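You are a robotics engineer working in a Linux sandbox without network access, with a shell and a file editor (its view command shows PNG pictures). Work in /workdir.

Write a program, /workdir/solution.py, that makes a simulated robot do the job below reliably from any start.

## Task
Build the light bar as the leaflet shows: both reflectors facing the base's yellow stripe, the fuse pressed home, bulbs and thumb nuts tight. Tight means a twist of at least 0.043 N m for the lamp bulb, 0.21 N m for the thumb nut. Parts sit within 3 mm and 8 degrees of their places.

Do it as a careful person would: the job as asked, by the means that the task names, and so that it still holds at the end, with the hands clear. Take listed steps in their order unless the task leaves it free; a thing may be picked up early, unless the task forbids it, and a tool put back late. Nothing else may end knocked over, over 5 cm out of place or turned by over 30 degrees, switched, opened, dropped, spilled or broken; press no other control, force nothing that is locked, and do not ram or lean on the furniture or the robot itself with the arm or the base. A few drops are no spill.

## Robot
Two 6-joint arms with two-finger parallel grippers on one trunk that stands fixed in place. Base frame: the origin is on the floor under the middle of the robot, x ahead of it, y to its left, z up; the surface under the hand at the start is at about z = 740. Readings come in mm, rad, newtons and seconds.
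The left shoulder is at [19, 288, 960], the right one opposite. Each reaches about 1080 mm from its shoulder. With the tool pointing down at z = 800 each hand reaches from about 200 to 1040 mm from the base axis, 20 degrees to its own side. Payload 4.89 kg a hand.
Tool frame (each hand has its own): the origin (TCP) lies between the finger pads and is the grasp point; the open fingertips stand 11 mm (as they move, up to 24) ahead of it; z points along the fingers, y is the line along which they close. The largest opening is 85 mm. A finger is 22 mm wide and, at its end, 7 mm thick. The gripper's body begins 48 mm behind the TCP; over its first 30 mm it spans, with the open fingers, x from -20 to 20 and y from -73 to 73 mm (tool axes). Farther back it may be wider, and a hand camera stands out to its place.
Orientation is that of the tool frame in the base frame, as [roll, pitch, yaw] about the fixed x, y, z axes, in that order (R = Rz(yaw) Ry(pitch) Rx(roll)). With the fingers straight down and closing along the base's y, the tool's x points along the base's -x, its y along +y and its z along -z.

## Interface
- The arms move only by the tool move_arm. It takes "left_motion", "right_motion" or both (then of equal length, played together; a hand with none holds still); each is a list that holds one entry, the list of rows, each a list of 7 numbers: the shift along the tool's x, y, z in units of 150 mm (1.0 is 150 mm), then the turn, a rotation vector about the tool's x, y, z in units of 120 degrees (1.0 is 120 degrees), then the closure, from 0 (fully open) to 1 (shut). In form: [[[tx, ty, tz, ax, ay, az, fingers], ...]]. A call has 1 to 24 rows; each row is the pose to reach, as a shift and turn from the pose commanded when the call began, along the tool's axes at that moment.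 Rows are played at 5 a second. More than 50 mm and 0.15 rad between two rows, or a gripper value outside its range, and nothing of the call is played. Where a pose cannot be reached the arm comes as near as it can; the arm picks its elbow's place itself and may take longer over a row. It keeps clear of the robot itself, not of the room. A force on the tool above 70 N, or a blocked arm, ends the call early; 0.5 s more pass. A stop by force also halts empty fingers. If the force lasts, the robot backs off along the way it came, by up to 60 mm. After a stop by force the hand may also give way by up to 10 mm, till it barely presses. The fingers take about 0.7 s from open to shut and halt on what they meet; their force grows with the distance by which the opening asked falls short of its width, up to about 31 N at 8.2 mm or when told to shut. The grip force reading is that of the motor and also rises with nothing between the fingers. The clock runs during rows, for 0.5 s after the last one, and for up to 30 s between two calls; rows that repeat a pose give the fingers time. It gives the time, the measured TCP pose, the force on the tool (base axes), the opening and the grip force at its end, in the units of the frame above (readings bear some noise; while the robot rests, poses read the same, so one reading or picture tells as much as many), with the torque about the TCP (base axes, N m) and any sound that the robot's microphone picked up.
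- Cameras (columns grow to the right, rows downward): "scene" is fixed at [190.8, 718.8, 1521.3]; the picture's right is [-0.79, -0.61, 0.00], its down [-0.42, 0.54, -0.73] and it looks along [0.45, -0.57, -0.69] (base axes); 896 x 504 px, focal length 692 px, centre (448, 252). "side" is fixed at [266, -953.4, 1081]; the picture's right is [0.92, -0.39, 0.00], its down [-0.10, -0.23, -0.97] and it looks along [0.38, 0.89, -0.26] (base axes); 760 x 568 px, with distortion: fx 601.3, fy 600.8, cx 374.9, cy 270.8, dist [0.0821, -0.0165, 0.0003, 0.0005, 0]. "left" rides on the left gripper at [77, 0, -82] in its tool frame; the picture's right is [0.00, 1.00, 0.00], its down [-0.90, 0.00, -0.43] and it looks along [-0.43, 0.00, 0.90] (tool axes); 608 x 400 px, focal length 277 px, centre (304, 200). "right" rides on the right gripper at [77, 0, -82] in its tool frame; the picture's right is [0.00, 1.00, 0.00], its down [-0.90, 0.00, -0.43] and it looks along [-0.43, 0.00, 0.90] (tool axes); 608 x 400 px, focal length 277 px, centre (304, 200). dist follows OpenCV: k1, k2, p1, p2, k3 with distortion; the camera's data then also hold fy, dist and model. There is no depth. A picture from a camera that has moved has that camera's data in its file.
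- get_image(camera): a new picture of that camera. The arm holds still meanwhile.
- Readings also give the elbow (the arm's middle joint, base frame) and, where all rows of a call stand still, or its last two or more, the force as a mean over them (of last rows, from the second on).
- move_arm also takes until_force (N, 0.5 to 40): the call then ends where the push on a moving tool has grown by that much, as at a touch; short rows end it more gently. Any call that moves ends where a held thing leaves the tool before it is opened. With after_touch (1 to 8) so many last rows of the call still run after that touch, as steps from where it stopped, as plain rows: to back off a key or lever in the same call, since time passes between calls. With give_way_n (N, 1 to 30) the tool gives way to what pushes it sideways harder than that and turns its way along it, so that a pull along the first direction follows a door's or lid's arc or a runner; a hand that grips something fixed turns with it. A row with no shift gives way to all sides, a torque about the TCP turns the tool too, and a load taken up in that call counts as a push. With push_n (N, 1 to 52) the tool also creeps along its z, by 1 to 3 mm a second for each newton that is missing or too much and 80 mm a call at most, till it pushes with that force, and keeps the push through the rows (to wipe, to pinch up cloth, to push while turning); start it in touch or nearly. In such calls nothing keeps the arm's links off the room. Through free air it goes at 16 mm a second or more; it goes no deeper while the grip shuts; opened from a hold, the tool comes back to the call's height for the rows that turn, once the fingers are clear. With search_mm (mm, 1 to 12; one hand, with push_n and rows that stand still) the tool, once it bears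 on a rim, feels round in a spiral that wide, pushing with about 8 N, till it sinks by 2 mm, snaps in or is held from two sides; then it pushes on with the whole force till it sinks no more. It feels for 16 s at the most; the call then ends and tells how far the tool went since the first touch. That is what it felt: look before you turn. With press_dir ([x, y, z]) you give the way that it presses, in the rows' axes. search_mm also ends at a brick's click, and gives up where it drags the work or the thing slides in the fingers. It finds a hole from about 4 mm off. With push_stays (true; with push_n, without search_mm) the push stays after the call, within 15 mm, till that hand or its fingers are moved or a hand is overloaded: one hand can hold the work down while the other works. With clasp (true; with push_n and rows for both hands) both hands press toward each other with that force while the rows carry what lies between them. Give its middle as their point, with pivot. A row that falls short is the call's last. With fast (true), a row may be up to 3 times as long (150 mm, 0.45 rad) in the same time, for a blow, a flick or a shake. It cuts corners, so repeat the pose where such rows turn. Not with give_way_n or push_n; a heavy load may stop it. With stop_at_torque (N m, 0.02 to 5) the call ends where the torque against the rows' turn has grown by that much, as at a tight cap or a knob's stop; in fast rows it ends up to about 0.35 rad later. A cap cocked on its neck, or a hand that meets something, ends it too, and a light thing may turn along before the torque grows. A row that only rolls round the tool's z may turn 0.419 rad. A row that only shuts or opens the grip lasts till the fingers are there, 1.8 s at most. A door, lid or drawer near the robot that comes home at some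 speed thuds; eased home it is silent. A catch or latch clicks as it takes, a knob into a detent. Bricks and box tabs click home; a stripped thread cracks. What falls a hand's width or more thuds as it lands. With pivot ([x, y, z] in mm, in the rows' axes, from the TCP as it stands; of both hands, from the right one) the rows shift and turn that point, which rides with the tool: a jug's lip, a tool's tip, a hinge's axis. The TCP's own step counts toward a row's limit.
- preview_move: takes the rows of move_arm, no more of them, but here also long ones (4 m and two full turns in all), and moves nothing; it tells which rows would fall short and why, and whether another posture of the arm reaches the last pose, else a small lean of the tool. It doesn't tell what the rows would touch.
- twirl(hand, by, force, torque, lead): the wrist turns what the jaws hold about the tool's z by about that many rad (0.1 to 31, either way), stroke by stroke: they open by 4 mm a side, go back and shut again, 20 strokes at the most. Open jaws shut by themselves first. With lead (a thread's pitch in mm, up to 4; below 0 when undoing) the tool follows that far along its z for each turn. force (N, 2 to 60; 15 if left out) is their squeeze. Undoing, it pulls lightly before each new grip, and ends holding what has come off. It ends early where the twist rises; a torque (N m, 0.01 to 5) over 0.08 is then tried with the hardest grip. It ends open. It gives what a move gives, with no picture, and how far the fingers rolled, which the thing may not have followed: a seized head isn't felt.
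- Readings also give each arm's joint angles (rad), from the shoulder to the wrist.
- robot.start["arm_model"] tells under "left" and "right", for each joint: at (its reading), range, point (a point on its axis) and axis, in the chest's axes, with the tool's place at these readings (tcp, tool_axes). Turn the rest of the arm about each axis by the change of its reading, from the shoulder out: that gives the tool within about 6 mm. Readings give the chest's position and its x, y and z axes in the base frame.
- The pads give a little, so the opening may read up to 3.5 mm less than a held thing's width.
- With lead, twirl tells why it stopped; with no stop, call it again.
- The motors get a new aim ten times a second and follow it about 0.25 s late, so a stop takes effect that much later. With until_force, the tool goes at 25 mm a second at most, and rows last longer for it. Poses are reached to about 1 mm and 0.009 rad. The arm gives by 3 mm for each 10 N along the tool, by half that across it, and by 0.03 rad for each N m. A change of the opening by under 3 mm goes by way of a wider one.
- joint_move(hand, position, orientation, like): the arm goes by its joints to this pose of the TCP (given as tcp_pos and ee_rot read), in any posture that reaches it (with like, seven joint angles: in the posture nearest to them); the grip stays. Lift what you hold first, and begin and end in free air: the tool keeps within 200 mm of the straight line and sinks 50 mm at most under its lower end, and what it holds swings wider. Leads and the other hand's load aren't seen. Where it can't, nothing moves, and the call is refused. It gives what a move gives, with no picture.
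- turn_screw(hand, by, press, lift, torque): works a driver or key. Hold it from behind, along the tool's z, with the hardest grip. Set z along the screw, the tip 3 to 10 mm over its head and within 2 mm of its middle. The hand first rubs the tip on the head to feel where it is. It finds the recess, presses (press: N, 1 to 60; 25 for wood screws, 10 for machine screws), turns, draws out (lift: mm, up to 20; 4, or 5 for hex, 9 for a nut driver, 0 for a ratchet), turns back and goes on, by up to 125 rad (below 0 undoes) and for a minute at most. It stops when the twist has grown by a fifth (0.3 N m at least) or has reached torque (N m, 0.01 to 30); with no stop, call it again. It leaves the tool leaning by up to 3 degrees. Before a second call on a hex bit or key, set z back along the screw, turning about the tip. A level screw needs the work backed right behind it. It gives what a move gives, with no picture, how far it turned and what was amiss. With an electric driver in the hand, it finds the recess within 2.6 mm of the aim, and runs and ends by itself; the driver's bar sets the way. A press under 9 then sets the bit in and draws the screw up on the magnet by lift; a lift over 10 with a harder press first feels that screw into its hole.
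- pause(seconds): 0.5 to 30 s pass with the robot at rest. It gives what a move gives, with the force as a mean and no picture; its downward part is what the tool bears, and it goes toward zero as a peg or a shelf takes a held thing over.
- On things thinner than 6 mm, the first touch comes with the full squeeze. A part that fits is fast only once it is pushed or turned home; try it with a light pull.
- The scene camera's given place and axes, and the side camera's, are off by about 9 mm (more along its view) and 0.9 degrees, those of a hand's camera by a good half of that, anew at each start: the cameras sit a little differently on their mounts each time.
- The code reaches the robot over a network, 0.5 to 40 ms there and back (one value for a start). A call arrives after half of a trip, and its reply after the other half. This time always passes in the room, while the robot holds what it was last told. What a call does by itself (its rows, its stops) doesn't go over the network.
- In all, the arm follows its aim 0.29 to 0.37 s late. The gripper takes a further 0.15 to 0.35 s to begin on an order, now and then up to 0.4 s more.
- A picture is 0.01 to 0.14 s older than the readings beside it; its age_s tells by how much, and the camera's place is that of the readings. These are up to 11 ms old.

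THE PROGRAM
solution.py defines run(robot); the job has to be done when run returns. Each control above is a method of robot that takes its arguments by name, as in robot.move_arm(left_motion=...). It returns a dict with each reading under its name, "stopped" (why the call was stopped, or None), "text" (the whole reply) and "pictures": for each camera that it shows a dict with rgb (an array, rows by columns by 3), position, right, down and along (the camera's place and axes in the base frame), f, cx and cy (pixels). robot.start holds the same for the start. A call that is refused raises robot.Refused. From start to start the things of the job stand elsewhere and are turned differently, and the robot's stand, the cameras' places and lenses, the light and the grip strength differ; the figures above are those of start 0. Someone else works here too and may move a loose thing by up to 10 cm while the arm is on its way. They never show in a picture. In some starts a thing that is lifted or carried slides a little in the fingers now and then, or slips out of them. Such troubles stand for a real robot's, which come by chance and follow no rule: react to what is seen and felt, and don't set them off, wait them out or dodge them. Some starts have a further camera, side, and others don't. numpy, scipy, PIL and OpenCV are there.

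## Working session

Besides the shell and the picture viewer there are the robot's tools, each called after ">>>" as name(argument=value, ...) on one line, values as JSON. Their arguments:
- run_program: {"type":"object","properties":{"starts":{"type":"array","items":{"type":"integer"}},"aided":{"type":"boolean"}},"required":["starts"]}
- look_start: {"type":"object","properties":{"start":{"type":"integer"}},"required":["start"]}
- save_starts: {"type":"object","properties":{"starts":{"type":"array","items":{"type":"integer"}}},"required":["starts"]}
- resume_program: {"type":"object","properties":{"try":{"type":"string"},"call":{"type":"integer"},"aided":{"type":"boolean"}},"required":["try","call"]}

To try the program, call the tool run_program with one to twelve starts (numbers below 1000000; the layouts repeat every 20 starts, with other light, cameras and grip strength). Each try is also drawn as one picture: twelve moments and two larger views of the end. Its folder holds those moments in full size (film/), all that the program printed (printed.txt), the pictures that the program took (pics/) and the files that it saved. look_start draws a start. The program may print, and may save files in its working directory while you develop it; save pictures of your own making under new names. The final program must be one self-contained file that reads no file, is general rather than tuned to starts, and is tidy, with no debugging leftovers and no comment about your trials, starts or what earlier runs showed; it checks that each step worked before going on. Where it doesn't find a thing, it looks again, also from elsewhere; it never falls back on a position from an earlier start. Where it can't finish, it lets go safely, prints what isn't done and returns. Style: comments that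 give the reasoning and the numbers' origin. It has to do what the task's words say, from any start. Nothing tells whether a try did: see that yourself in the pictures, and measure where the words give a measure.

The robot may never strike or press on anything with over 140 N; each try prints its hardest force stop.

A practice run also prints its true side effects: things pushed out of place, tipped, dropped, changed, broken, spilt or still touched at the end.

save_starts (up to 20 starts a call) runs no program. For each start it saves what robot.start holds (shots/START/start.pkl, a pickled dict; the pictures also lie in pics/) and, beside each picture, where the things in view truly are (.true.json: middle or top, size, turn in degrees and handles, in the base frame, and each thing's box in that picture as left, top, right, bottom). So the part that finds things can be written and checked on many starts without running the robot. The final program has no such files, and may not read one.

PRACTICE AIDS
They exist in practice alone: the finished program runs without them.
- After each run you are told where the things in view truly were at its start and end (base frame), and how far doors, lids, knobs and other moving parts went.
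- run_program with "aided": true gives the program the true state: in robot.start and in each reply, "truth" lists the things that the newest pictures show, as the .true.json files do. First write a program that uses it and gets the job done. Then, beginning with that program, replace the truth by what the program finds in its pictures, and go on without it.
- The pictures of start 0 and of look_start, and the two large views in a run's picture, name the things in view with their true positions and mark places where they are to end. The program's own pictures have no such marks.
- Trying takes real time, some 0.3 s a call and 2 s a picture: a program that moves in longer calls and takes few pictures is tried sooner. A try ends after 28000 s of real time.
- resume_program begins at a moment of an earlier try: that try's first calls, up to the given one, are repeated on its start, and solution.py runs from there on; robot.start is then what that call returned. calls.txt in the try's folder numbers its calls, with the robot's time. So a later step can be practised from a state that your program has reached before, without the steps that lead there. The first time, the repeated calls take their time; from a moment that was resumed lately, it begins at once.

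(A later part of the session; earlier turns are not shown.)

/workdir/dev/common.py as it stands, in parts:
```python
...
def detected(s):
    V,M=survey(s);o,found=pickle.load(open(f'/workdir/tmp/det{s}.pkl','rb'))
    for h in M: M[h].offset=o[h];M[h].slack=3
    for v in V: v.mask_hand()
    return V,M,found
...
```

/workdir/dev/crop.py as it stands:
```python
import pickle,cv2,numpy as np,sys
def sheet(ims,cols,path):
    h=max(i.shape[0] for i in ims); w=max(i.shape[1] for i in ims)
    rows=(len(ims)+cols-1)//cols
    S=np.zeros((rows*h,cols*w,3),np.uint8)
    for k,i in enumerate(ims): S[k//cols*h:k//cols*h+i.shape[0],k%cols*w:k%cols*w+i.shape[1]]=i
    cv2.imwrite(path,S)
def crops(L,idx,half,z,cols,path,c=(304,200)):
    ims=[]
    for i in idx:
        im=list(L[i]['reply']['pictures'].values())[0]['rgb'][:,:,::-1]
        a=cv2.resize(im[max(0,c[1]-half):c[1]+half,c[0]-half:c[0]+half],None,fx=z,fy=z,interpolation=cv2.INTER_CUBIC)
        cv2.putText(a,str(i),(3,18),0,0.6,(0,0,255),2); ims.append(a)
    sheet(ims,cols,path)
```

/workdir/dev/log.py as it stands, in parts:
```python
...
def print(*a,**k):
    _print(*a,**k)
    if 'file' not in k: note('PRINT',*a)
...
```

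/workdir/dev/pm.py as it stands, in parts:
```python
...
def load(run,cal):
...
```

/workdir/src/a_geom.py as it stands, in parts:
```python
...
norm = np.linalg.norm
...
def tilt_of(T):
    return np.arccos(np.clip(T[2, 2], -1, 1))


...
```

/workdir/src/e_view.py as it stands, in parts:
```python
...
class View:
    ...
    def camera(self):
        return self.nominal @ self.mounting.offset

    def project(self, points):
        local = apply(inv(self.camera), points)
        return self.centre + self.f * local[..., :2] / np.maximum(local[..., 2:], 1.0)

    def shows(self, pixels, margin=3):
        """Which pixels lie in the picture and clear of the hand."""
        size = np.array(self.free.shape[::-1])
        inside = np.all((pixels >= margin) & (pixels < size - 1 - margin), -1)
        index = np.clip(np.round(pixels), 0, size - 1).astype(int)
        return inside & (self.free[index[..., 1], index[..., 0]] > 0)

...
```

```bash
cd /workdir && awk '/===== fuse/,/===== mirror/' runs/009_start0/log.txt | grep -v 'pause\|get_image' | sed "s/'press_dir': \[[^]]*\]//" | cut -c1-200; cat dev/sv.py; cat dev/t6.py
```

```text
## ===== fuse
393 move_arm left 10 {} t=802.1 [569.6, 87.3, 815.8] [3.136, 0.695, 3.089] F [-0.2, -0.2, -0.2] M [0.01, 0.02, -0.01] w 84.8 0.1  
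## view 81
## sight fuse [-0.63  0.04 -0.  ] [-0.   -0.   -0.09] 0.51
## move left 2.59 29 40.0 [676.86  -3.9  754.  ]
396 move_arm left 2 {} t=805.1 [569.8, 87.1, 815.8] [3.136, 0.693, 3.089] F [0.0, 0.6, -0.5] M [0.03, 0.03, 0.01] w 39.1 0.2  
397 move_arm left 6 {} t=807.0 [568.9, 86.6, 786.3] [-3.138, 0.7, 3.103] F [-0.2, 0.1, 0.0] M [0.01, 0.0, -0.03] w 39.1 0.0  
398 move_arm left 2 {'until_force': 4} t=808.5 [568.4, 86.2, 765.3] [-3.138, 0.7, 3.103] F [-0.9, 1.1, 0.0] M [0.02, 0.03, 0.01] w 39.1 0.0  
399 move_arm left 2 {} t=810.0 [568.3, 86.2, 765.4] [-3.14, 0.7, 3.103] F [0.1, 0.4, 0.6] M [0.02, -0.04, -0.02] w 28.6 30.6  
## gripped 28.6 29
400 move_arm left 22 {} t=815.2 [633.5, 18.8, 820.7] [2.487, -0.541, 0.942] F [-0.6, -0.3, 0.6] M [-0.02, 0.03, 0.01] w 28.6 30.7  
401 move_arm left 7 {} t=817.3 [654.3, -3.6, 818.0] [3.138, -0.874, -0.017] F [-0.2, -0.4, 1.5] M [0.02, 0.01, 0.03] w 28.6 31.5  
## view 82
## sight fuse [  4.07  -2.63 -19.95] [-3.47  1.29 -0.15] 0.53
## sight base [ 0.63 -0.22  0.  ] [ 0.    0.   -0.04] 0.61
404 move_arm left 2 {} t=819.6 [650.5, -4.4, 818.9] [-3.054, -0.887, -0.087] F [0.6, 0.0, 0.3] M [-0.03, 0.0, -0.02] w 28.6 30.9  
405 move_arm left 1 {'until_force': 4} t=820.6 [650.8, -5.2, 825.7] [-3.046, -0.892, -0.096] F [-0.6, 0.2, 0.8] M [-0.01, 0.02, -0.01] w 28.6 30.6  
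## view 83
## sight fuse [ 0.03 -0.24 -0.  ] [-0.   -0.   -0.23] 0.52
## sight base [-0.18  0.02 -0.  ] [ 0.    0.   -0.02] 0.63
408 move_arm left 2 {} t=822.8 [650.8, -5.2, 825.8] [-3.045, -0.892, -0.087] F [0.0, 0.3, -0.7] M [0.0, -0.01, -0.01] w 28.6 30.5  
409 move_arm left 2 {} t=823.9 [650.9, -5.1, 825.8] [-3.054, -0.887, -0.078] F [-0.2, -0.5, 0.7] M [0.0, -0.02, -0.01] w 28.6 30.4  
410 move_arm left 2 {} t=824.9 [650.2, -5.5, 825.8] [-3.065, -0.892, -0.08] F [-0.5, -0.6, 0.1] M [0.0, 0.03, -0.05] w 28.6 30.7  
411 move_arm left 2 {} t=826.0 [650.9, -5.2, 825.0] [-3.046, -0.892, -0.096] F [0.1, -0.2, -1.0] M [-0.02, 0.0, 0.02] w 28.6 30.6  
412 move_arm left 2 {} t=827.0 [650.0, -4.7, 825.2] [-3.046, -0.892, -0.087] F [0.1, -1.6, -0.4] M [-0.01, 0.0, 0.0] w 28.6 31.2  
413 move_arm left 2 {} t=828.1 [650.0, -4.7, 825.2] [-3.046, -0.892, -0.087] F [-0.1, 0.0, 0.9] M [0.0, 0.0, 0.03] w 28.6 30.9  
## before push [-0.55  0.04 12.6 ]
414 move_arm left 7 {'push_n': 4, } t=830.2 [650.9, -5.3, 813.9] [-3.046, -0.892, -0.087] F [-0.6, 0.1, 0.1] M [0.03, 0.02, 0.02] w 28.6 30.8  
## pushed [ 0.35 -0.56  1.3 ] [-0.6  0.1  0.1]
## view 84
## picture None
417 move_arm left 2 {} t=832.6 [650.8, -5.3, 814.0] [-3.046, -0.892, -0.087] F [-0.2, -0.5, 0.5] M [0.01, -0.01, -0.03] w 38.7 0.0  
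418 move_arm left 6 {} t=834.6 [650.3, -5.1, 859.5] [-3.046, -0.892, -0.087] F [0.4, -1.0, 0.0] M [0.03, 0.04, 0.0] w 38.7 0.1  
419 move_arm left 2 {} t=836.2 [650.3, -5.1, 859.4] [-3.046, -0.892, -0.087] F [-0.3, 0.2, -0.3] M [0.03, 0.01, 0.01] w 85.2 0.2  
## view 85
## sight base [-0.17  0.08 -0.  ] [-0.    0.    0.03] 0.62
## sight fuse [ 1.19 -0.5  -0.  ] [-0. -0. -4.] 0.0
## SEATED fuse [0.17 0.4  0.  ] [  -0.37    0.06 -179.86]
422 move_arm left 2 {} t=839.6 [650.3, -5.1, 859.4] [-3.046, -0.892, -0.087] F [1.0, 0.8, -0.3] M [-0.02, 0.02, 0.01] w 0.1 25.0  
423 move_arm left 19 {} t=844.2 [677.1, -5.5, 825.2] [3.14, 0.003, 1.547] F [-0.9, -0.1, -0.3] M [0.03, 0.0, 0.02] w 0.1 25.0  
424 move_arm left 1 {'until_force': 4} t=845.1 [677.8, -4.9, 818.6] [3.14, 0.003, 1.545] F [-0.6, -0.2, 0.0] M [-0.02, -0.03, 0.02] w 0.1 25.3  
425 move_arm left 8 {'push_n': 4, } t=847.4 [677.9, -5.2, 805.4] [3.14, 0.003, 1.545] F [1.2, -0.2, 0.6] M [-0.01, 0.0, -0.01] w 0.1 24.7  
## press 4 [ 0.41 -0.27 -1.36] [ 1.2 -0.2  0.6] llow a turn about the tool's z of: [1.745, -4.189]
chest position: [-0.1, -0.0, 959.9]
chest axes: [[1.0, 0.0, 0.0], [0.0, 1.0, 0.0], [0.0, 0.0, 1.0]]
426 move_arm left 8 {'push_n': 10, } t=849.6 [678.0, -5.1, 788.6] [3.138, 0.003, 1.545] F [-2.5, 1.1, 8.6] M [-0.01, 0.01, 0.01] w 0.1 21.2  
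## press 10 [  0.51  -0.17 -18.16] [-2.5  1.1  8.6] turn about the tool's z of: [1.745, -4.189]
chest position: [-0.3, -0.0, 959.9]
chest axes: [[1.0, 0.0, 0.0002], [0.0, 1.0, 0.0], [-0.0002, 0.0, 1.0]]
427 move_arm left 8 {'push_n': 20, } t=851.9 [678.1, -5.1, 788.5] [3.138, 0.002, 1.545] F [-4.7, 2.2, 18.7] M [0.08, 0.08, -0.01] w 0.1 21.0  
## press 20 [  0.61  -0.17 -18.26] [-4.7  2.2 18.7] bout the tool's z of: [1.745, -4.189]
chest position: [-0.6, 0.1, 959.9]
chest axes: [[1.0, 0.0, 0.0005], [0.0, 1.0, -0.0001], [-0.0005, 0.0001, 1.0]]
428 move_arm left 8 {'push_n': 30, } t=854.1 [678.2, -5.1, 788.4] [3.136, 0.002, 1.546] F [-8.7, 3.7, 29.2] M [0.14, 0.12, 0.01] w 0.1 20.6  
## press 30 [  0.71  -0.17 -18.36] [-8.7  3.7 29.2] out the tool's z of: [1.745, -4.189]
chest position: [-0.7, -0.1, 960.1]
chest axes: [[1.0, 0.0, 0.0008], [0.0, 1.0, -0.0001], [-0.0008, 0.0001, 1.0]]
429 move_arm left 8 {'push_n': 40, } t=856.4 [678.3, -5.1, 788.4] [3.134, 0.002, 1.545] F [-10.8, 5.8, 38.9] M [0.2, 0.19, 0.0] w 0.1 20.7  
## press 40 [  0.81  -0.17 -18.36] [-10.8   5.8  38.9] out the tool's z of: [1.745, -4.189]
chest position: [-1.0, -0.1, 960.1]
chest axes: [[1.0, 0.0, 0.0011], [0.0, 1.0, -0.0001], [-0.0011, 0.0001, 1.0]]
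430 move_arm left 8 {'push_n': 4, } t=858.7 [678.4, -5.1, 788.6] [3.14, 0.003, 1.545] F [-0.1, -1.0, 3.2] M [0.03, 0.01, -0.02] w 0.1 25.2  
## press 4 [  0.91  -0.17 -18.16] [-0.1 -1.   3.2]  turn about the tool's z of: [1.745, -4.189]
chest position: [0.1, -0.1, 959.9]
chest axes: [[1.0, 0.0, 0.0001], [0.0, 1.0, 0.0], [-0.0001, 0.0, 1.0]]
431 move_arm left 9 {} t=861.2 [677.4, -5.1, 833.3] [3.138, 0.004, 1.552] F [0.7, 0.2, 0.1] M [-0.04, 0.04, 0.03] w 0.1 24.6  
432 move_arm left 2 {} t=863.3 [677.4, -5.1, 833.3] [3.138, 0.005, 1.552] F [0.2, -0.2, 0.3] M [0.01, -0.01, 0.0] w 85.2 0.1  
## view 86
## sight fuse [0.14 0.74 0.  ] [-0.   -0.   -0.09] 0.0
## checkpoint 434
## ===== mirror
# sv.py run cols zoom x0 x1 y0 y1 [o] idx... : views with optional overlay of what was believed
from common import *
run=sys.argv[1];cols=int(sys.argv[2]);z=float(sys.argv[3]);x0,x1,y0,y1=map(int,sys.argv[4:8]);ims=[]
for i,v in run_views(run,[int(a) for a in sys.argv[8:] if a!='o']).items():
    im=cv2.resize(v.rgb[y0:y1,x0:x1,::-1],None,fx=z,fy=z,interpolation=cv2.INTER_CUBIC if z>1 else cv2.INTER_AREA);cv2.putText(im,f"{i} c{v.log['call']}",(3,14),0,.5,(0,0,255),1)
    if 'o' in sys.argv:
        O=[(k.shape,T) for k,T in v.things]
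        for k,T in v.things:
            for p in (v.project(apply(T,k.shape.points[v.visible(k.shape,T,O)]))-[x0,y0]+.5)*z-.5: cv2.circle(im,tuple(int(round(q*4)) for q in p),2,(255,0,255),-1,cv2.LINE_AA,2)
    ims.append(im)
sheet(ims,cols,'/workdir/tmp/a.png')
from pm import *
import time,types
SE={BUSH:[shift(s*105,0,14) for s in BOTH],GEAR:[shift(s*105,0,24) for s in BOTH],MOTOR:[shift(s*71.5,24,19.5) for s in BOTH],BULB:[shift(s*105,0,37) for s in BOTH],REFLECTOR:[shift(s*105,0,34) for s in BOTH],
FUSE:[SOCKET@shift(z=14)],MIRROR:[DIAGONAL@shift(z=14)],RED:[shift(-96.5,0,14)@turn(z=np.pi)],AMBER:[shift(96.5,0,14)],COVER:[shift(z=22)],NUT:[shift(0,s*40,110) for s in BOTH]}
for s in map(int,sys.argv[1:]):
    o,found=pickle.load(open(f'/workdir/tmp/det{s}.pkl','rb'));b=Bench()
    for n,T in found: b.place(next(t for t in b.things if t.kind.name==n and t.lost),T)
    B=b.base.pose;b.outline=np.float32(B[:2,3]+[[-240,-650],[450,-650],[450,650],[-240,650]])
    P=Pilot(types.SimpleNamespace(start=pickle.load(open(f'/workdir/shots/{s}/start.pkl','rb'))),b)
    print('== start',s)
    for k,seats in SE.items():
        for S,t in zip(sorted((B@S for S in seats),key=lambda T:T[1,3]),sorted((t for t in b.parts if t.kind is k),key=lambda t:t.pose[1,3])):
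            for n in range(3):
                t0=time.time()
                try: m=Planner(P,t).next_move(t.pose,S,k in(BULB,NUT))
                except Trouble as e: print('   !!',e,t.pose[:3,3]);break
                fin=alike(k,m.goal,S,1,.1)
                if m.cost>.5 or not fin or n: print(f'  {k.name:10} {m.arm.side:5} c={m.cost:.2f} w={m.pinch.width} tilt {np.degrees(np.pi-tilt_of(m.start@m.grip)):.0f}/{np.degrees(np.pi-tilt_of(m.goal@m.grip)):.0f} roll {m.arm.roll(m.start@m.grip):.1f}/{m.arm.roll(m.goal@m.grip):.1f}',t.pose[:2,3].round(),'' if fin else f'-> {m.goal[:3,3].round()}',f'{time.time()-t0:.1f}s')
                t.pose=m.goal
                if fin: break
            t.pose=S
```

```bash
cd /workdir && for d in runs/00[6-8]*; do echo $d; stat -c '   %y %n' $d/* | grep -v ' 00:00:00' | cut -c15-23,39-; done; stat -c '%y %n' runs/009_start0/* | grep -v ' 00:00:00' | sort | cut -c12-20,36-; grep 'checkpoint' -B12 runs/009_start0/log.txt | grep -o ' t=[0-9.]*\|checkpoint [0-9]*' | grep -B1 checkpoint | grep -v '^--' | paste - - | tr '\n' ' '
```

```text
runs/006_start0
13:21:27. runs/006_start0/film
13:21:19. runs/006_start0/log.pkl
13:21:18. runs/006_start0/pics
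13:19:46. runs/006_start0/printed.txt
13:19:46. runs/006_start0/solution.py
runs/006_start1
13:21:29. runs/006_start1/film
13:21:23. runs/006_start1/log.pkl
13:21:20. runs/006_start1/pics
13:19:47. runs/006_start1/printed.txt
13:19:47. runs/006_start1/solution.py
runs/007_start11
13:24:30. runs/007_start11/film
13:24:24. runs/007_start11/log.pkl
13:24:22. runs/007_start11/pics
13:23:13. runs/007_start11/printed.txt
13:23:13. runs/007_start11/solution.py
runs/007_start15
13:24:32. runs/007_start15/film
13:24:25. runs/007_start15/log.pkl
13:24:23. runs/007_start15/pics
13:23:15. runs/007_start15/printed.txt
13:23:14. runs/007_start15/solution.py
runs/007_start17
13:24:07. runs/007_start17/film
13:24:00. runs/007_start17/log.pkl
13:23:57. runs/007_start17/pics
13:22:43. runs/007_start17/printed.txt
13:22:42. runs/007_start17/solution.py
runs/007_start18
13:24:03. runs/007_start18/film
13:23:57. runs/007_start18/log.pkl
13:23:53. runs/007_start18/pics
13:22:41. runs/007_start18/printed.txt
13:22:41. runs/007_start18/solution.py
runs/007_start3
13:23:30. runs/007_start3/film
13:23:25. runs/007_start3/log.pkl
13:23:24. runs/007_start3/pics
13:23:25. runs/007_start3/printed.txt
13:23:16. runs/007_start3/solution.py
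runs/007_start4
13:24:32. runs/007_start4/film
13:24:26. runs/007_start4/log.pkl
13:24:23. runs/007_start4/pics
13:23:14. runs/007_start4/printed.txt
13:23:14. runs/007_start4/solution.py
runs/007_start6
13:23:25. runs/007_start6/film
13:23:19. runs/007_start6/log.pkl
13:23:14. runs/007_start6/pics
13:23:19. runs/007_start6/printed.txt
13:22:40. runs/007_start6/solution.py
runs/007_start8
13:24:06. runs/007_start8/film
13:23:59. runs/007_start8/log.pkl
13:23:57. runs/007_start8/pics
13:22:42. runs/007_start8/printed.txt
13:22:42. runs/007_start8/solution.py
runs/008_start0
13:42:04. runs/008_start0/film
13:41:53. runs/008_start0/log.pkl
13:41:54. runs/008_start0/log.txt
13:41:53. runs/008_start0/pics
13:41:53. runs/008_start0/printed.txt
13:37:50. runs/008_start0/solution.py
13:57:31. runs/009_start0/solution.py
14:00:56. runs/009_start0/ck94.pkl
14:02:29. runs/009_start0/ck118.pkl
14:03:37. runs/009_start0/ck145.pkl
14:04:50. runs/009_start0/ck169.pkl
14:06:24. runs/009_start0/ck194.pkl
14:08:03. runs/009_start0/ck229.pkl
14:09:01. runs/009_start0/ck258.pkl
14:11:17. runs/009_start0/ck283.pkl
14:13:27. runs/009_start0/ck312.pkl
14:16:04. runs/009_start0/ck357.pkl
14:18:45. runs/009_start0/ck392.pkl
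14:21:25. runs/009_start0/ck434.pkl
14:24:38. runs/009_start0/ck467.pkl
14:27:28. runs/009_start0/ck505.pkl
14:29:56. runs/009_start0/ck536.pkl
14:35:00. runs/009_start0/ck710.pkl
14:43:02. runs/009_start0/ck742.pkl
14:48:31. runs/009_start0/pics
14:48:31. runs/009_start0/views.pkl
14:48:31. runs/009_start0/ck768.pkl
14:48:36. runs/009_start0/log.txt
14:48:36. runs/009_start0/printed.txt
14:49:41. runs/009_start0/film
checkpoint 94	 t=216.3 checkpoint 118	 t=258.1 checkpoint 145	 t=302.7 checkpoint 169	 t=356.6 checkpoint 194	 t=419.6 checkpoint 229	 t=461.8 checkpoint 258	 t=556.2 checkpoint 283	 t=654.1 checkpoint 312	 t=730.5 checkpoint 357	 t=797.9 checkpoint 392	 t=863.3 checkpoint 434	 t=926.1 checkpoint 467	 t=994.1 checkpoint 505	 t=1054.9 checkpoint 536	 t=1312.0 checkpoint 710	 t=1527.8 checkpoint 742	 t=1685.9 checkpoint 768	 
```

```bash
cd /workdir && grep -i 'thud\|click\|sound\|heard' runs/*/log.txt | sed "s/'press_dir': \[[^]]*\]//" | cut -c1-330 | head; grep -o ' w [0-9.]* [0-9.]* .*' runs/009_start0/log.txt | sed 's/^ w [0-9.]* [0-9.]* //; s/[0-9.]\+/N/g' | sort | uniq -c | sort -rn | head -20; python - <<'E'
import pickle
s=pickle.load(open('shots/0/start.pkl','rb'));print(s.keys());print(s['text'][-900:])
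E
cat dev/d2.py; cat dev/pm.py | head -60
```

```text
    417  
      3 the twist at the wrist rose to the torque asked for fingers rolled: N | strokes: N
      3 stopped in row N (right hand): it sank and bears again, or is held from two sides; the commanded pose is now the measured one the right tool went since the first touch: [-N, -N, N]
      3  fingers rolled: N | strokes: N
      1 the grip shut on nothing fingers rolled: N | strokes: N
      1 stopped in row N (right hand): it sank and bears again, or is held from two sides; the commanded pose is now the measured one the right tool went since the first touch: [-N, N, N]
      1 stopped in row N (right hand): it sank and bears again, or is held from two sides; the commanded pose is now the measured one the right tool went since the first touch: [-N, -N, -N]
      1 stopped in row N (left hand): the force on the tool changed by as much as was asked; the commanded pose now lies on the row's line, as far along as the tool got 
      1 stopped in row N (left hand): it sank and bears again, or is held from two sides; the commanded pose is now the measured one the left tool went since the first touch: [N, -N, N]
      1  the right tool went since the first touch: [N, -N, -N]
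      1  the left tool went since the first touch: [N, -N, N]
      1  the left tool went since the first touch: [N, -N, -N]
      1  the left tool went since the first touch: [-N, N, N]
dict_keys(['stopped', 'text', 'time', 'left_tcp_pos', 'left_ee_rot', 'left_wrist_force', 'left_moment', 'left_grip_width', 'left_grasp_force', 'left_joint angles', 'left_elbow', 'right_tcp_pos', 'right_ee_rot', 'right_wrist_force', 'right_moment', 'right_grip_width', 'right_grasp_force', 'right_joint angles', 'right_elbow', 'chest position', 'chest axes', 'pictures', 'arm_model'])
time: 0.0
left_tcp_pos: [545.7, 127.3, 1065.4]
left_ee_rot: [3.141, 0.0, 3.141]
left_wrist_force: [0.1, -0.5, 0.6]
left_moment: [0.01, 0.02, 0.01]
left_grip_width: 85.6
left_grasp_force: 0.1
left_joint angles: [0.304, 0.155, 0.0, 1.6, 1.758, 1.571, 0.304]
left_elbow: [122.5, 394.1, 1382.9]
right_tcp_pos: [539.3, -256.2, 1054.6]
right_ee_rot: [3.141, 0.0, 3.141]
right_wrist_force: [0.5, -0.4, 0.1]
right_moment: [-0.01, 0.0, -0.01]
right_grip_width: 85.5
right_grasp_force: 0.1
right_joint angles: [0.061, 0.016, 0.0, 1.782, 1.798, 1.571, 0.061]
right_elbow: [65.6, -412.2, 1387.0]
chest position: [-0.1, -0.0, 959.9]
chest axes: [[1.0, 0.0, 0.0], [0.0, 1.0, 0.0], [0.0, 0.0, 1.0]]
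from pm import *
import time,types
for s in map(int,sys.argv[1:]):
    t0=time.time();V,M,found=detected(s);b=Bench();b.place(b.base,dict(found)['base'])
    S=Scout(types.SimpleNamespace(bench=b));m=b.base.pose[:2,3]
    ch=Chart(V,m-[400,800],m+[500,800],4);b.outline=ch.outline();print('== start',s)
    S.identify([b.leaflet],ch,False);print(time.time()-t0)
    S.identify(sorted((t for t in b.things if t.lost),key=lambda t:-t.kind.shape.radius),Chart(V,b.outline.min(0),b.outline.max(0)),False)
    print('lost',[t.kind.name for t in b.things if t.lost],'wrong',[(k.name,U[:2,3]) for k,U in true_poses(s) if not any(t.kind is k and not t.lost and alike(k,t.pose,U,3,deg(4)) for t in b.things)],time.time()-t0)
    pickle.dump(({h:m.offset for h,m in M.items()},[(t.kind.name,t.pose) for t in b.things if not t.lost]),open(f'../tmp/det{s}.pkl','wb'))
from common import *
def nutline(p):
    a=np.arange(60)*2*np.pi/60
    return circle(p['r']+p['a']*np.cos(10*a)+p['b']*np.cos(20*a),60)
def arc(p):
    a=np.linspace(-p['a'],p['a'],13)*np.pi/180
    c=np.array([0,p['y']-p['r']]); d=np.c_[-np.sin(a),np.cos(a)]
    return np.r_[c+d*(p['r']+p['t']/2),(c+d*(p['r']-p['t']/2))[::-1]]
ALONG_Y=turn(x=-np.pi/2)  # z -> +y
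ALONG_X=turn(z=np.pi/2)@turn(x=np.pi/2)  # outline (y,z), extruded along x
def hood(w,h,r,z0=0):
    o=rect(w,2*h,r)[:10]
    return np.r_[o,[[-w/2,z0],[w/2,z0]]]
def arch(w,h,r,t,z0=0):
    o=np.roll(hood(w,h,r,z0),1,0); i=np.roll(hood(w-2*t,h-t,max(r-t,.3),z0),1,0)
    return np.r_[o,i[::-1]]
PM={
'bush':(dict(R=16.5,r=11,r2=12,h=10),lambda p:[prism(circle(p['R'],32),0,p['h'],'gold'),lathe([(p['r'],0),(p['r2'],p['h'])],'gold',32,hole=True)]),
'gear':(dict(R=27.2,r=11,h=10,px=20,pr=2,ph=18),lambda p:[prism(circle(p['R'],40),0,p['h'],'cream',weight=.3),prism(circle(p['r'],32),0,p['h'],'cream',hole=True)]+[lathe([(p['pr'],p['h']),(p['pr'],p['ph']-1),(p['pr']-.8,p['ph'])],'steel',12,at=shift(s*p['px'])) for s in(-1,1)]),
'nut':(dict(r=13.3,a=.6,b=.1,hr=3.4,h=16,z0=6,br=8),lambda p:[prism(nutline(p),p['z0'],p['h'],'black'),prism(circle(p['hr'],16),p['z0'],p['h'],'black',hole=True),prism(circle(8),0,p['z0'],'black')]),
'bulb':(dict(r0=6,z1=16,z2=22,R=9.5,z3=40,r4=7.5,r5=4),lambda p:[prism(circle(p['r0']),0,p['z1'],'gold'),lathe([(p['r0'],p['z1']),(p['R'],p['z2']),(p['R'],p['z3']),(p['r4'],45),(p['r5'],48)],'white')]),
'mirror':(dict(w=26,i=21,h=70),lambda p:[prism(rect(p['w'],p['w']),0,p['h'],'steel'),prism(rect(p['i'],p['i']),0,p['h'],'steel',hole=True)]),
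'fuse':(dict(w=30,t=9,z1=11,z2=31,bx=7,bw=8),lambda p:[prism(rect(p['w'],p['t'],1),p['z1'],p['z2'],'green')]+[prism(rect(p['bw'],2),0,p['z1'],'steel',at=shift(s*p['bx'])) for s in(-1,1)]),
'motor':(dict(w=24,h=19,r=5,y0=1.5,y1=28,y2=33.5,wr=4,wy=-15,wy0=-33.5,sr=1.2),lambda p:(lambda A:[prism(rect(p['w'],p['h'],p['r']),p['y0'],p['y1'],'steel',at=A),prism(rect(p['w'],p['h'],p['r']),p['y1'],33.5,'black',at=A),prism(circle(p['sr'],8),p['wy'],p['y0'],'steel',at=A),prism(circle(p['wr'],16),p['wy0'],p['wy'],'gold',at=A)])(shift(z=p['h']/2)@ALONG_Y)),
'refl':(dict(w=54,y0=-14,y1=20,h=4,hr=11.5,px=20,pr=3,r=32,y=17,t=2.5,a=48,H=60),lambda p:[prism(rect(p['w'],p['y1']-p['y0'])+[0,(p['y0']+p['y1'])/2],0,p['h'],'black'),prism(circle(p['hr']),0,p['h'],'black',hole=True)]+[prism(circle(p['pr'],12),0,p['h'],'black',hole=True,at=shift(s*p['px'])) for s in(-1,1)]+[prism(arc(p),p['h'],p['H'],'steel')]),
'dome':(dict(l=151,w=132,h=95,r=12,hl=68,hw=10,H=108,hx=7),lambda p:[prism(arch(p['w'],p['h'],p['r'],2.5),-p['l']/2,p['l']/2,'lens',at=ALONG_X),prism(hood(p['w'],p['h'],p['r']),p['l']/2-2.5,p['l']/2,'lens',at=ALONG_X,weight=0),prism(hood(p['hw'],p['H'],2,p['h']),p['hx']-p['hl']/2,p['hx']+p['hl']/2,'lens',at=ALONG_X)]),
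'holder':(dict(l=150,w=40,h=3,x1=0,x2=-50,R=16,r=8,H=15,sx=50,sl=36,sw=15,il=26,iw=6,sh=13),lambda p:[prism(rect(p['l'],p['w']),0,p['h'],'wood')]+[prism(circle(p[k]),p['h'],p['H'],'wood',at=shift(p[x]),hole=k=='r') for x in('x1','x2') for k in 'Rr']+[prism(rect(p['sl'],p['sw']),p['h'],p['sh'],'wood',at=shift(p['sx'])),prism(rect(p['il'],p['iw']),p['h'],p['sh'],'wood',at=shift(p['sx']),hole=True)]),
'cover':(dict(l=56,w=140,h=88,r=3,t=2.5,hl=40,hw=10,H=100,hy=36,hr=5),lambda p:[prism(rect(p['l'],p['w']),p['h']-p['t'],p['h'],'steel')]+[prism(rect(p['l'],p['t']),0,p['h']-p['t'],'steel',at=shift(y=s*(p['w']-p['t'])/2)) for s in(-1,1)]+[prism(circle(p['hr'],16),p['h']-p['t'],p['h'],'steel',at=shift(y=s*p['hy']),hole=True) for s in(-1,1)]+[prism(hood(p['hw'],p['H'],2,p['h']),-p['hl']/2,p['hl']/2,'steel',at=ALONG_X)]),
'base':(dict(l=356,w=144,il=348,iw=136,f=8,h=14,px=100,pR=10,pr=7,ph=40,sy=36,sr=3,sh=125,fx=-48,fy=-38,fl=29,fw=12,fil=23,fiw=4,fh=18,dw=18,dh=20,cx=68,cy=40,cw=30,cl=36,ct=2.5,ch=16,tl=36,ty=58,th=14),lambda p:
  [prism(rect(p['l'],p['w']),0,p['h'],'black'),prism(rect(p['il'],p['iw']),p['f'],p['h'],'black',hole=True)]
  +[prism(circle(p[k]),p['f'],p['ph'],'black',at=shift(s*p['px']),hole=k=='pr') for s in(-1,1) for k in('pR','pr')]
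  +[lathe([(p['sr'],p['f']),(p['sr'],p['sh']-2),(p.get('st',2),p['sh'])],'steel',12,at=shift(y=s*p['sy'])) for s in(-1,1)]
  +[prism(rect(p['fl'],p['fw']),p['f'],p['fh'],'white',at=shift(p['fx'],p['fy'])),prism(rect(p['fil'],p['fiw']),p['f'],p['fh'],'white',at=shift(p['fx'],p['fy']),hole=True)]
  +[prism(rect(p['dw'],p['dw']),p['f'],p['dh'],'black',at=turn(z=np.pi/4))]
  +[prism(rect(p['cw']-k*2*p['ct'],p['cl']-k*2*p['ct']),p['f'],p['ch'],'black',at=shift(s*p['cx'],p['cy']),hole=k==1) for s in(-1,1) for k in (0,1)]
  +[prism(rect(p['tl'],6),p['f'],p['th'],'black',at=shift(y=s*(p['ty']+3))) for s in(-1,1)]),
}
def load(run,cal):
    L=pickle.load(open(f'/workdir/runs/{run}/log.pkl','rb'))
    ms={}
    for h,x in cal.items():
        ms[h]=Mounting(); ms[h].offset=shift(*x[:3])@turn(*np.array(x[3:])/1000)
    V=[]
    for l in L:
        v=View(l['reply']['pictures'][l['cam']],ms.get(l['cam'],Mounting())); v.tag=l['tag']; v.last=l['last']; v.cam=l['cam']; V.append(v)
    for h in ms:
        vs=[v for v in V if v.cam==h]
        dark=np.percentile([v.rgb.max(2) for v in vs],85,axis=0)<100
        free=(cv2.dilate(dark.astype(np.uint8),np.ones((15,15)))==0).astype(np.uint8)
        for v in vs: v.free=free
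    return V
def draw(v,items,z=3,pad=15,size=None,label=''):
    px=[v.project(apply(T,s.points[v.visible(s,T)])) for s,T in items]
    a=np.concatenate(px)
    if not len(a): return np.zeros((10,10,3),np.uint8)
    lo=np.maximum(0,a.min(0)-pad).astype(int);hi=(a.max(0)+pad).astype(int)
    c=v.rgb[lo[1]:hi[1],lo[0]:hi[0],::-1]
    if size: z=size/max(c.shape[:2])
    im=cv2.resize(c,None,fx=z,fy=z,interpolation=cv2.INTER_CUBIC)
    for p in ((a-lo+.5)*z-.5): cv2.circle(im,tuple(int(round(q*4)) for q in p),3,(255,0,255),-1,cv2.LINE_AA,2)
```

```bash
cd /workdir && awk '/===== red dome/,/===== amber/' runs/009_start0/log.txt | grep -v 'pause\|get_image' | sed "s/'press_dir': \[[^]]*\]//" | cut -c1-170; awk '/===== thumb/,/xxx/' runs/009_start0/log.txt | grep '##' | cut -c1-120
```

```text
## ===== red dome
468 move_arm left 11 {} t=930.4 [689.6, 42.6, 898.1] [3.14, 0.003, -3.138] F [-0.6, -0.7, 1.1] M [-0.02, 0.01, -0.05] w 85.2 0.0  
## view 92
## sight base [ 0.51 -0.11 -0.  ] [ 0.    0.   -0.02] 0.54
471 move_arm left 14 {} t=935.2 [781.4, 318.0, 907.6] [-3.136, -0.005, -1.869] F [-0.2, -0.1, 0.1] M [0.01, -0.01, 0.02] w 85.2 0.0  
## view 93
## sight red dome [ 0.08 -0.37 -0.  ] [ 0.    0.   -0.03] 0.68
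## move left 0.09 10 0.0 [720.27  41.18 754.  ]
474 move_arm left 2 {} t=938.2 [781.4, 317.7, 907.6] [-3.137, -0.004, -1.871] F [0.1, 0.0, -0.4] M [-0.01, -0.03, 0.01] w 29.6 0.1  
475 move_arm left 6 {} t=940.1 [782.5, 318.9, 887.1] [3.14, 0.0, -1.871] F [0.7, 0.0, -0.3] M [0.01, -0.03, -0.01] w 29.6 0.1  
476 move_arm left 2 {'until_force': 4} t=941.9 [782.9, 320.0, 860.0] [3.14, 0.0, -1.871] F [0.4, -0.3, -1.0] M [0.0, 0.02, -0.03] w 29.6 0.1  
477 move_arm left 2 {} t=943.0 [781.8, 320.3, 858.9] [3.14, 0.0, -1.871] F [0.1, 0.4, 0.3] M [0.0, 0.02, 0.0] w 29.6 0.1  
478 move_arm left 2 {} t=944.0 [781.8, 320.2, 858.8] [3.14, 0.0, -1.871] F [0.3, 0.2, 0.1] M [0.03, 0.0, -0.02] w 29.6 0.0  
479 move_arm left 2 {} t=945.7 [781.8, 320.3, 858.8] [3.14, 0.0, -1.862] F [-1.2, -0.4, -0.2] M [0.06, -0.04, -0.02] w 12.0 31.1  
## gripped 12.0 10
480 move_arm left 22 {} t=951.0 [735.6, 108.9, 967.3] [-3.14, 0.002, 2.21] F [-0.5, -0.2, -2.1] M [0.02, -0.01, -0.02] w 12.0 31.6  
481 move_arm left 7 {} t=953.1 [720.8, 47.1, 917.9] [3.14, 0.002, 1.559] F [0.9, 0.0, -1.7] M [-0.02, 0.02, 0.04] w 12.0 30.8  
## view 94
## sight red dome [ 0.06 -0.34  0.  ] [ 0.   -0.    0.28] 0.59
## sight base [-0.32  0.46 -0.  ] [-0.    0.    0.02] 0.39
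484 move_arm left 2 {} t=955.4 [720.2, 48.4, 918.7] [3.14, 0.002, 1.55] F [-0.1, 0.4, -1.5] M [-0.01, 0.0, -0.03] w 12.0 30.7  
485 move_arm left 2 {'until_force': 4} t=957.5 [720.4, 48.8, 888.8] [3.133, -0.002, 1.551] F [0.2, -1.0, -1.6] M [-0.09, -0.02, 0.04] w 12.0 30.6 stopped in row 2 (left h
## early touch 15.685555759460158
## view 95
## sight red dome [-0.02 -0.    0.  ] [ 0.    0.   -0.02] 0.55
## sight base [ 0.   -0.29 -0.  ] [ 0.   -0.   -0.03] 0.19
488 move_arm left 2 {} t=959.8 [720.6, 48.4, 888.1] [3.133, 0.002, 1.552] F [2.3, 0.5, 3.5] M [-0.15, 0.1, 0.08] w 12.0 31.1  
489 move_arm left 2 {} t=960.8 [720.3, 48.6, 887.8] [3.131, 0.007, 1.555] F [3.2, 0.1, 4.9] M [-0.31, 0.07, 0.17] w 12.0 31.0  
490 move_arm left 2 {} t=961.9 [720.6, 47.8, 887.6] [3.137, 0.004, 1.546] F [2.1, 0.1, 5.8] M [-0.36, 0.09, 0.12] w 12.0 30.5  
491 move_arm left 2 {} t=963.0 [719.6, 47.9, 886.3] [-3.134, -0.005, 1.548] F [1.5, -0.6, 4.2] M [-0.35, 0.26, 0.06] w 12.0 30.4  
492 move_arm left 2 {} t=964.0 [719.3, 48.2, 886.1] [3.138, -0.002, 1.546] F [0.8, 0.3, 4.4] M [-0.2, 0.37, -0.04] w 12.0 31.0  
493 move_arm left 2 {} t=965.1 [719.2, 48.1, 886.0] [3.138, -0.002, 1.548] F [1.6, 0.1, 3.8] M [-0.22, 0.31, -0.04] w 12.0 30.1  
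494 move_arm left 2 {} t=966.1 [719.2, 48.1, 886.0] [3.138, 0.0, 1.548] F [0.9, 0.3, 3.4] M [-0.2, 0.36, -0.03] w 12.0 31.0  
495 move_arm left 2 {} t=967.2 [719.8, 48.2, 885.8] [3.138, 0.0, 1.548] F [0.3, 0.0, 3.3] M [-0.26, 0.35, 0.0] w 12.0 30.7  
## before push [-0.33 -0.15 12.67]
496 move_arm left 7 {'push_n': 4, } t=969.3 [719.7, 48.0, 886.1] [3.136, -0.002, 1.548] F [0.2, 0.2, 1.9] M [-0.19, 0.28, -0.02] w 12.0 30.7  
## pushed [-0.43 -0.35 12.97] [0.2 0.2 1.9]
497 move_arm left 3 {'push_n': 6, , 'search_mm': 3} t=986.1 [720.9, 47.9, 884.9] [3.133, 0.002, 1.504] F [0.9, -0.1, 3.8] M [-0.3, 0.25, 0.06] w 12.3 30.8  the left tool 
## searched [ 0.77 -0.45 11.77] [ 0.9 -0.1  3.8] None
## view 96
## picture None
500 move_arm left 2 {} t=989.0 [720.8, 48.1, 885.2] [3.134, 0.003, 1.503] F [0.5, -0.2, -0.2] M [0.0, 0.03, 0.02] w 30.2 0.1  
501 move_arm left 8 {} t=991.4 [718.8, 46.9, 927.9] [3.129, -0.003, 1.511] F [-0.4, 0.3, 0.6] M [-0.01, 0.02, -0.01] w 30.2 0.0  
502 move_arm left 1 {} t=992.2 [721.9, 48.0, 929.8] [3.13, -0.003, 1.503] F [0.5, 0.0, 0.7] M [0.02, 0.0, 0.02] w 30.2 0.0  
503 move_arm left 2 {} t=994.1 [721.9, 48.1, 929.7] [3.13, -0.003, 1.503] F [-0.7, 0.2, -0.1] M [0.01, 0.02, 0.04] w 84.9 0.2  
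## view 97
## sight base [0.11 0.83 0.  ] [-0.    0.   -0.12] 0.37
## sight red dome [-0.38  0.44  0.  ] [-0.   -0.    1.33] 0.27
## SEATED red dome [-1.54 -0.54  0.  ] [-0.26  0.02 -2.69]
## checkpoint 505
## ===== amber dome
## ===== thumb nut
## view 157
## sight thumb nut [ 0.08 -0.2   0.  ] [-0.    0.   -7.19] 0.51
## move right 0.0 27 0.0 [760.39 -55.84 850.  ]
## gripped 27.7 27
## view 158
## sight thumb nut [-0.18 -0.02  0.  ] [ 0.    0.   -1.54] 0.44
## sight base [-1.31 -0.02 -0.  ] [0.   0.   0.09] 0.39
## view 159
## sight thumb nut [-0.04  0.04 -0.  ] [-0.    0.   -2.56] 0.46
## sight base [-0.01 -0.03 -0.  ] [-0.   0.   0.2] 0.44
## before push [ 0.13  0.17 18.44]
## pushed [-0.07 -0.23  6.94] [-2.9 -2.8  5. ]
## view 160
## picture None
## twirl None [758.69 -56.36 885.  ]
## twirl None [759.69 -55.76 883.3 ]
## twirl the twist at the wrist rose to the torque asked for [759.29 -56.06 883.8 ]
## view 161
## sight base [ 0.07  0.05 -0.  ] [ 0.    0.   -0.16] 0.35
## sight thumb nut [-0.2   0.11  0.  ] [-0.   0.   1.8] 0.47
## SEATED thumb nut [0.3  0.16 0.  ] [ 0.1  -0.95 94.84]
## checkpoint 742
## ===== thumb nut
## view 162
## sight thumb nut [-0.29 -0.31  0.  ] [0.  0.  5.5] 0.53
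## move right 0.0 27 0.0 [679.16 -54.25 850.  ]
## gripped 27.9 27
## view 163
## sight thumb nut [-0.    0.04 -0.  ] [-0.    0.   -3.71] 0.41
## sight base [1.03 0.52 0.  ] [-0.    0.   -0.14] 0.39
## view 164
## sight thumb nut [ 0.03  0.11 -0.  ] [-0.    0.   -0.46] 0.42
## sight base [0.13 0.18 0.  ] [-0.    0.    0.03] 0.39
## before push [ 0.15  0.23 18.18]
## pushed [-0.25  0.03 13.88] [-1.2 -1.3  3.6]
## view 165
## picture None
## twirl None [678.99 -54.41 890.21]
## twirl the grip shut on nothing [678.99 -53.61 892.01]
## view 166
## sight base [ 0.24 -0.9  -0.  ] [ 0.    0.   -0.06] 0.45
## sight thumb nut [ 1.6  -0.61  0.  ] [0.  0.  2.4] 0.38
## SEATED thumb nut [ 0.29 -0.35 -0.  ] [-0.92 -0.94 82.84]
## checkpoint 768
## PRINT real 3063 cpu 97
```

```bash
cd /workdir/dev && cat > t7.py <<'E'
from pm import *
ims=[]
for s in (17,18):
    V,M,found=detected(s)
    print(s,[(n,T[:3,3].round(),np.degrees(tilt_of(T)).round()) for n,T in found if n in('fuse','bush','holder')])
    for f in glob.glob(f'/workdir/shots/{s}/pics/*.true.json'):
        for t in json.load(open(f))['things']:
            if 'fuse' in t['name']: c=np.array(t['centre']);print(t)
    px=[(v,v.project(c)) for v in V]
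    px=[(v,p) for v,p in px if v.shows(p,25)]
    px.sort(key=lambda a:norm(a[0].camera[:3,3]-c))
    for v,p in px[:4]:
        ims.append(cv2.resize(cv2.getRectSubPix(v.rgb,(80,80),tuple(map(float,p)))[:,:,::-1],None,fx=4,fy=4,interpolation=cv2.INTER_CUBIC))
sheet(ims,4,'/workdir/tmp/a.png')
for s in range(20):
    L=[t for f in glob.glob(f'/workdir/shots/{s}/pics/*.true.json') for t in json.load(open(f))['things'] if 'fuse' in t['name']]
    print(s,{k:v for k,v in L[0].items() if k not in('box','name')} if L else None)
E
python t7.py; /usr/bin/time -v python d2.py 0 2>&1 | grep 'Maximum res\|lost'
```

```text
17 [('holder', array([470., 110., 740.]), np.float64(0.0)), ('bush', array([535.,  82., 740.]), np.float64(0.0)), ('bush', array([ 473., -250.,  740.]), np.float64(0.0))]Traceback (most recent call last):
  File "/workdir/dev/t7.py", line 9, in <module>
    px=[(v,v.project(c)) for v in V]
                     ^
NameError: name 'c' is not defined
```

```bash
cd /workdir/dev && cat > t7.py <<'E'
from pm import *
for s in range(20):
    L=[t for f in glob.glob(f'/workdir/shots/{s}/pics/*.true.json') for t in json.load(open(f))['things'] if 'fuse' in t['name']]
    print(s,{k:v for k,v in L[0].items() if k not in('box','name')} if L else None)
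E
python t7.py; (cat d2.py; echo "import resource;print('RSS',resource.getrusage(0).ru_maxrss/1e3)") > /tmp/d2m.py; cp /tmp/d2m.py d2.py; python d2.py 17 | grep 'RSS\|fuse\|lost' & python d2.py 18 | grep 'RSS\|fuse\|lost'; wait; python -c "
from common import *
import resource;print(resource.getrusage(0).ru_maxrss/1e3)"
```

```text
0 None
1 None
2 None
3 None
4 None
5 None
6 None
7 None
8 None
9 None
10 None
11 None
12 None
13 None
14 None
15 None
16 None
17 None
18 None
19 None
    finds fuse [([669.0, -125.0, 757.0], 0.41), ([667.0, -124.0, 746.0], 0.31), ([678.0, -88.0, 745.0], 0.24), ([660.0, -121.0, 745.0], 0.09), ([678.0, -125.0, 745.0], 0.09), ([657.0, -112.0, 757.0], 0.08)]
lost ['fuse'] wrong [] 38.564924240112305
RSS 358.308
    finds fuse [([470.0, 134.0, 745.0], 0.4), ([464.0, 149.0, 760.0], 0.23), ([477.0, 122.0, 755.0], 0.2), ([469.0, 134.0, 769.0], 0.1), ([494.0, 122.0, 755.0], 0.08), ([454.0, 135.0, 755.0], 0.08)]
lost ['fuse'] wrong [] 39.209081411361694
RSS 358.884
87.864
```

```bash
cd /workdir/dev && cat > t7.py <<'E'
from pm import *
ims=[]
for s,c in ((17,(468,140,750)),(18,(665,-118,752))):
    V,M,found=detected(s);c=np.array(c,float)
    px=[(v,v.project(c)) for v in V]
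    px=[(v,p) for v,p in px if v.shows(p,25)]
    px.sort(key=lambda a:norm(a[0].camera[:3,3]-c))
    for v,p in px[:4]:
        ims.append(cv2.resize(cv2.getRectSubPix(v.rgb,(80,80),tuple(map(float,p)))[:,:,::-1],None,fx=4,fy=4,interpolation=cv2.INTER_CUBIC))
sheet(ims,4,'/workdir/tmp/a.png')
# fuse in all 20 scene pictures
ims=[]
for s in range(20):
    best=None
    for cam in('left','right','scene'):
        im=cv2.imread(f'/workdir/shots/{s}/pics/000_{cam}.png').astype(np.float32);b,g,r=cv2.split(im)
        m=np.uint8((g>1.6*r)&(g>1.35*b)&(g>50));n,l,st,ce=cv2.connectedComponentsWithStats(m)
        if n>1:
            k=1+st[1:,4].argmax()
            if best is None or st[k,4]>best[0]: best=st[k,4],im,ce[k]
    o=cv2.resize(cv2.getRectSubPix(np.uint8(best[1]),(64,64),tuple(best[2])),None,fx=3,fy=3,interpolation=cv2.INTER_CUBIC);cv2.putText(o,str(s),(3,14),0,.5,(0,0,255),1);ims.append(o)
sheet(ims,7,'/workdir/tmp/b.png')
E
python t7.py
```

```text
(no output)
```

View /workdir/tmp/a.png

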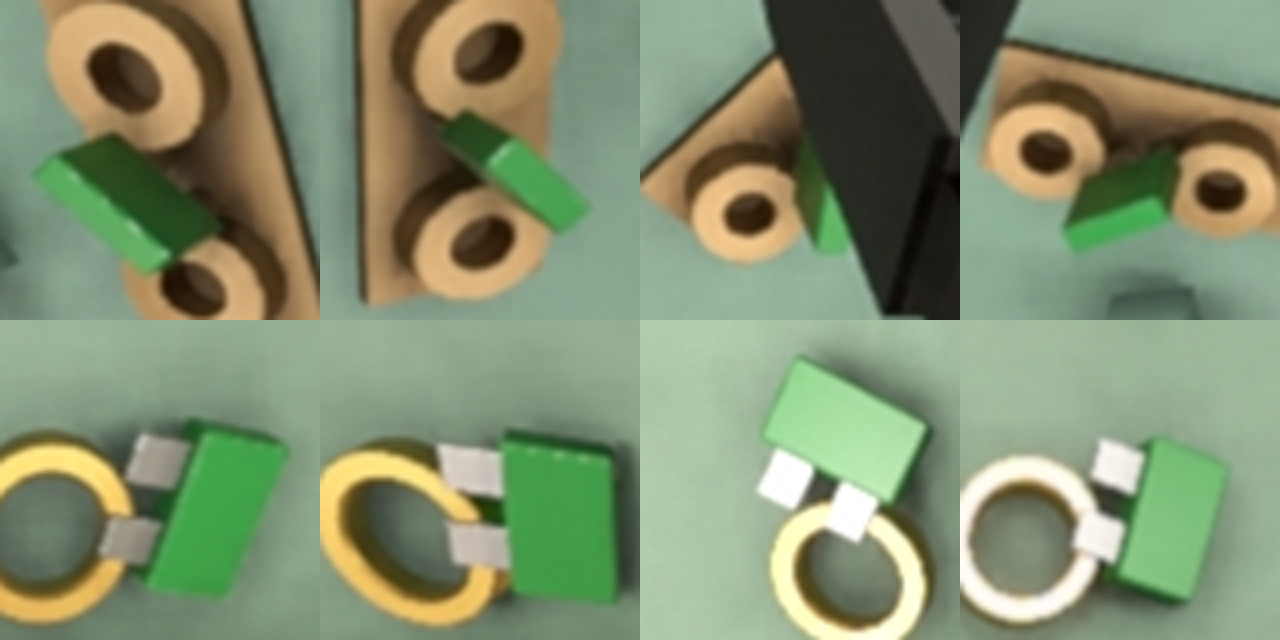

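View /workdir/tmp/b.png

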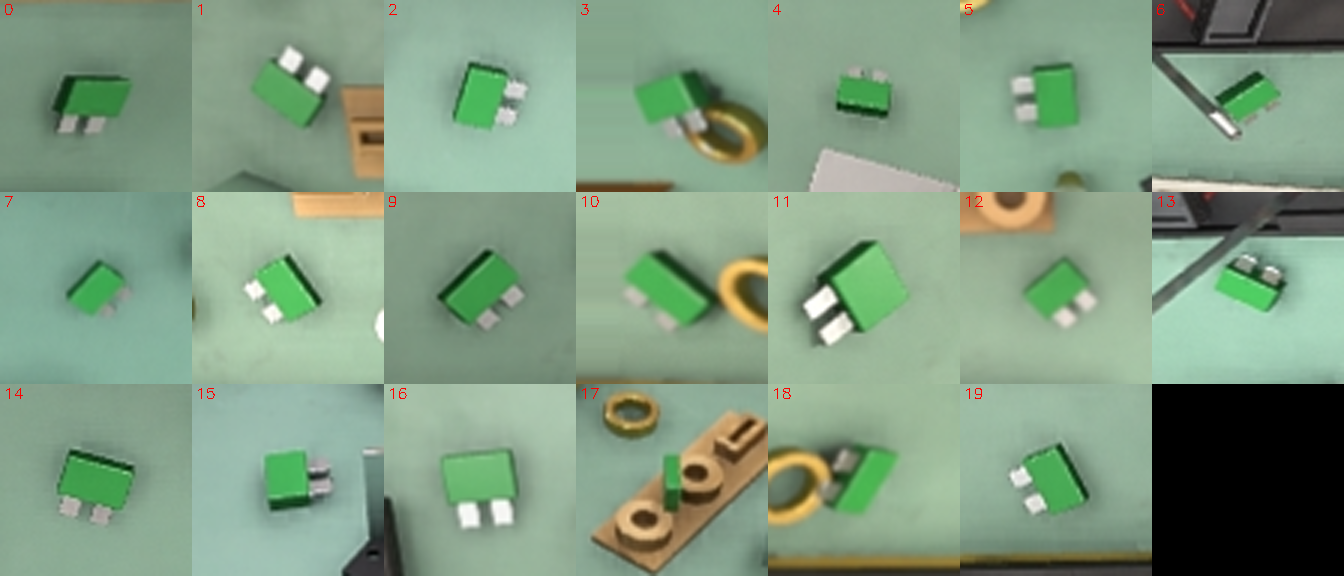

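```bash
cd /workdir/dev && python sv.py 009_start0 2 1.2 0 608 0 400 o 158 161 163 166 && cp ../tmp/a.png ../tmp/b.png && python sv.py 009_start0 2 4 230 380 100 250 163 166
```

```text
(no output)
```

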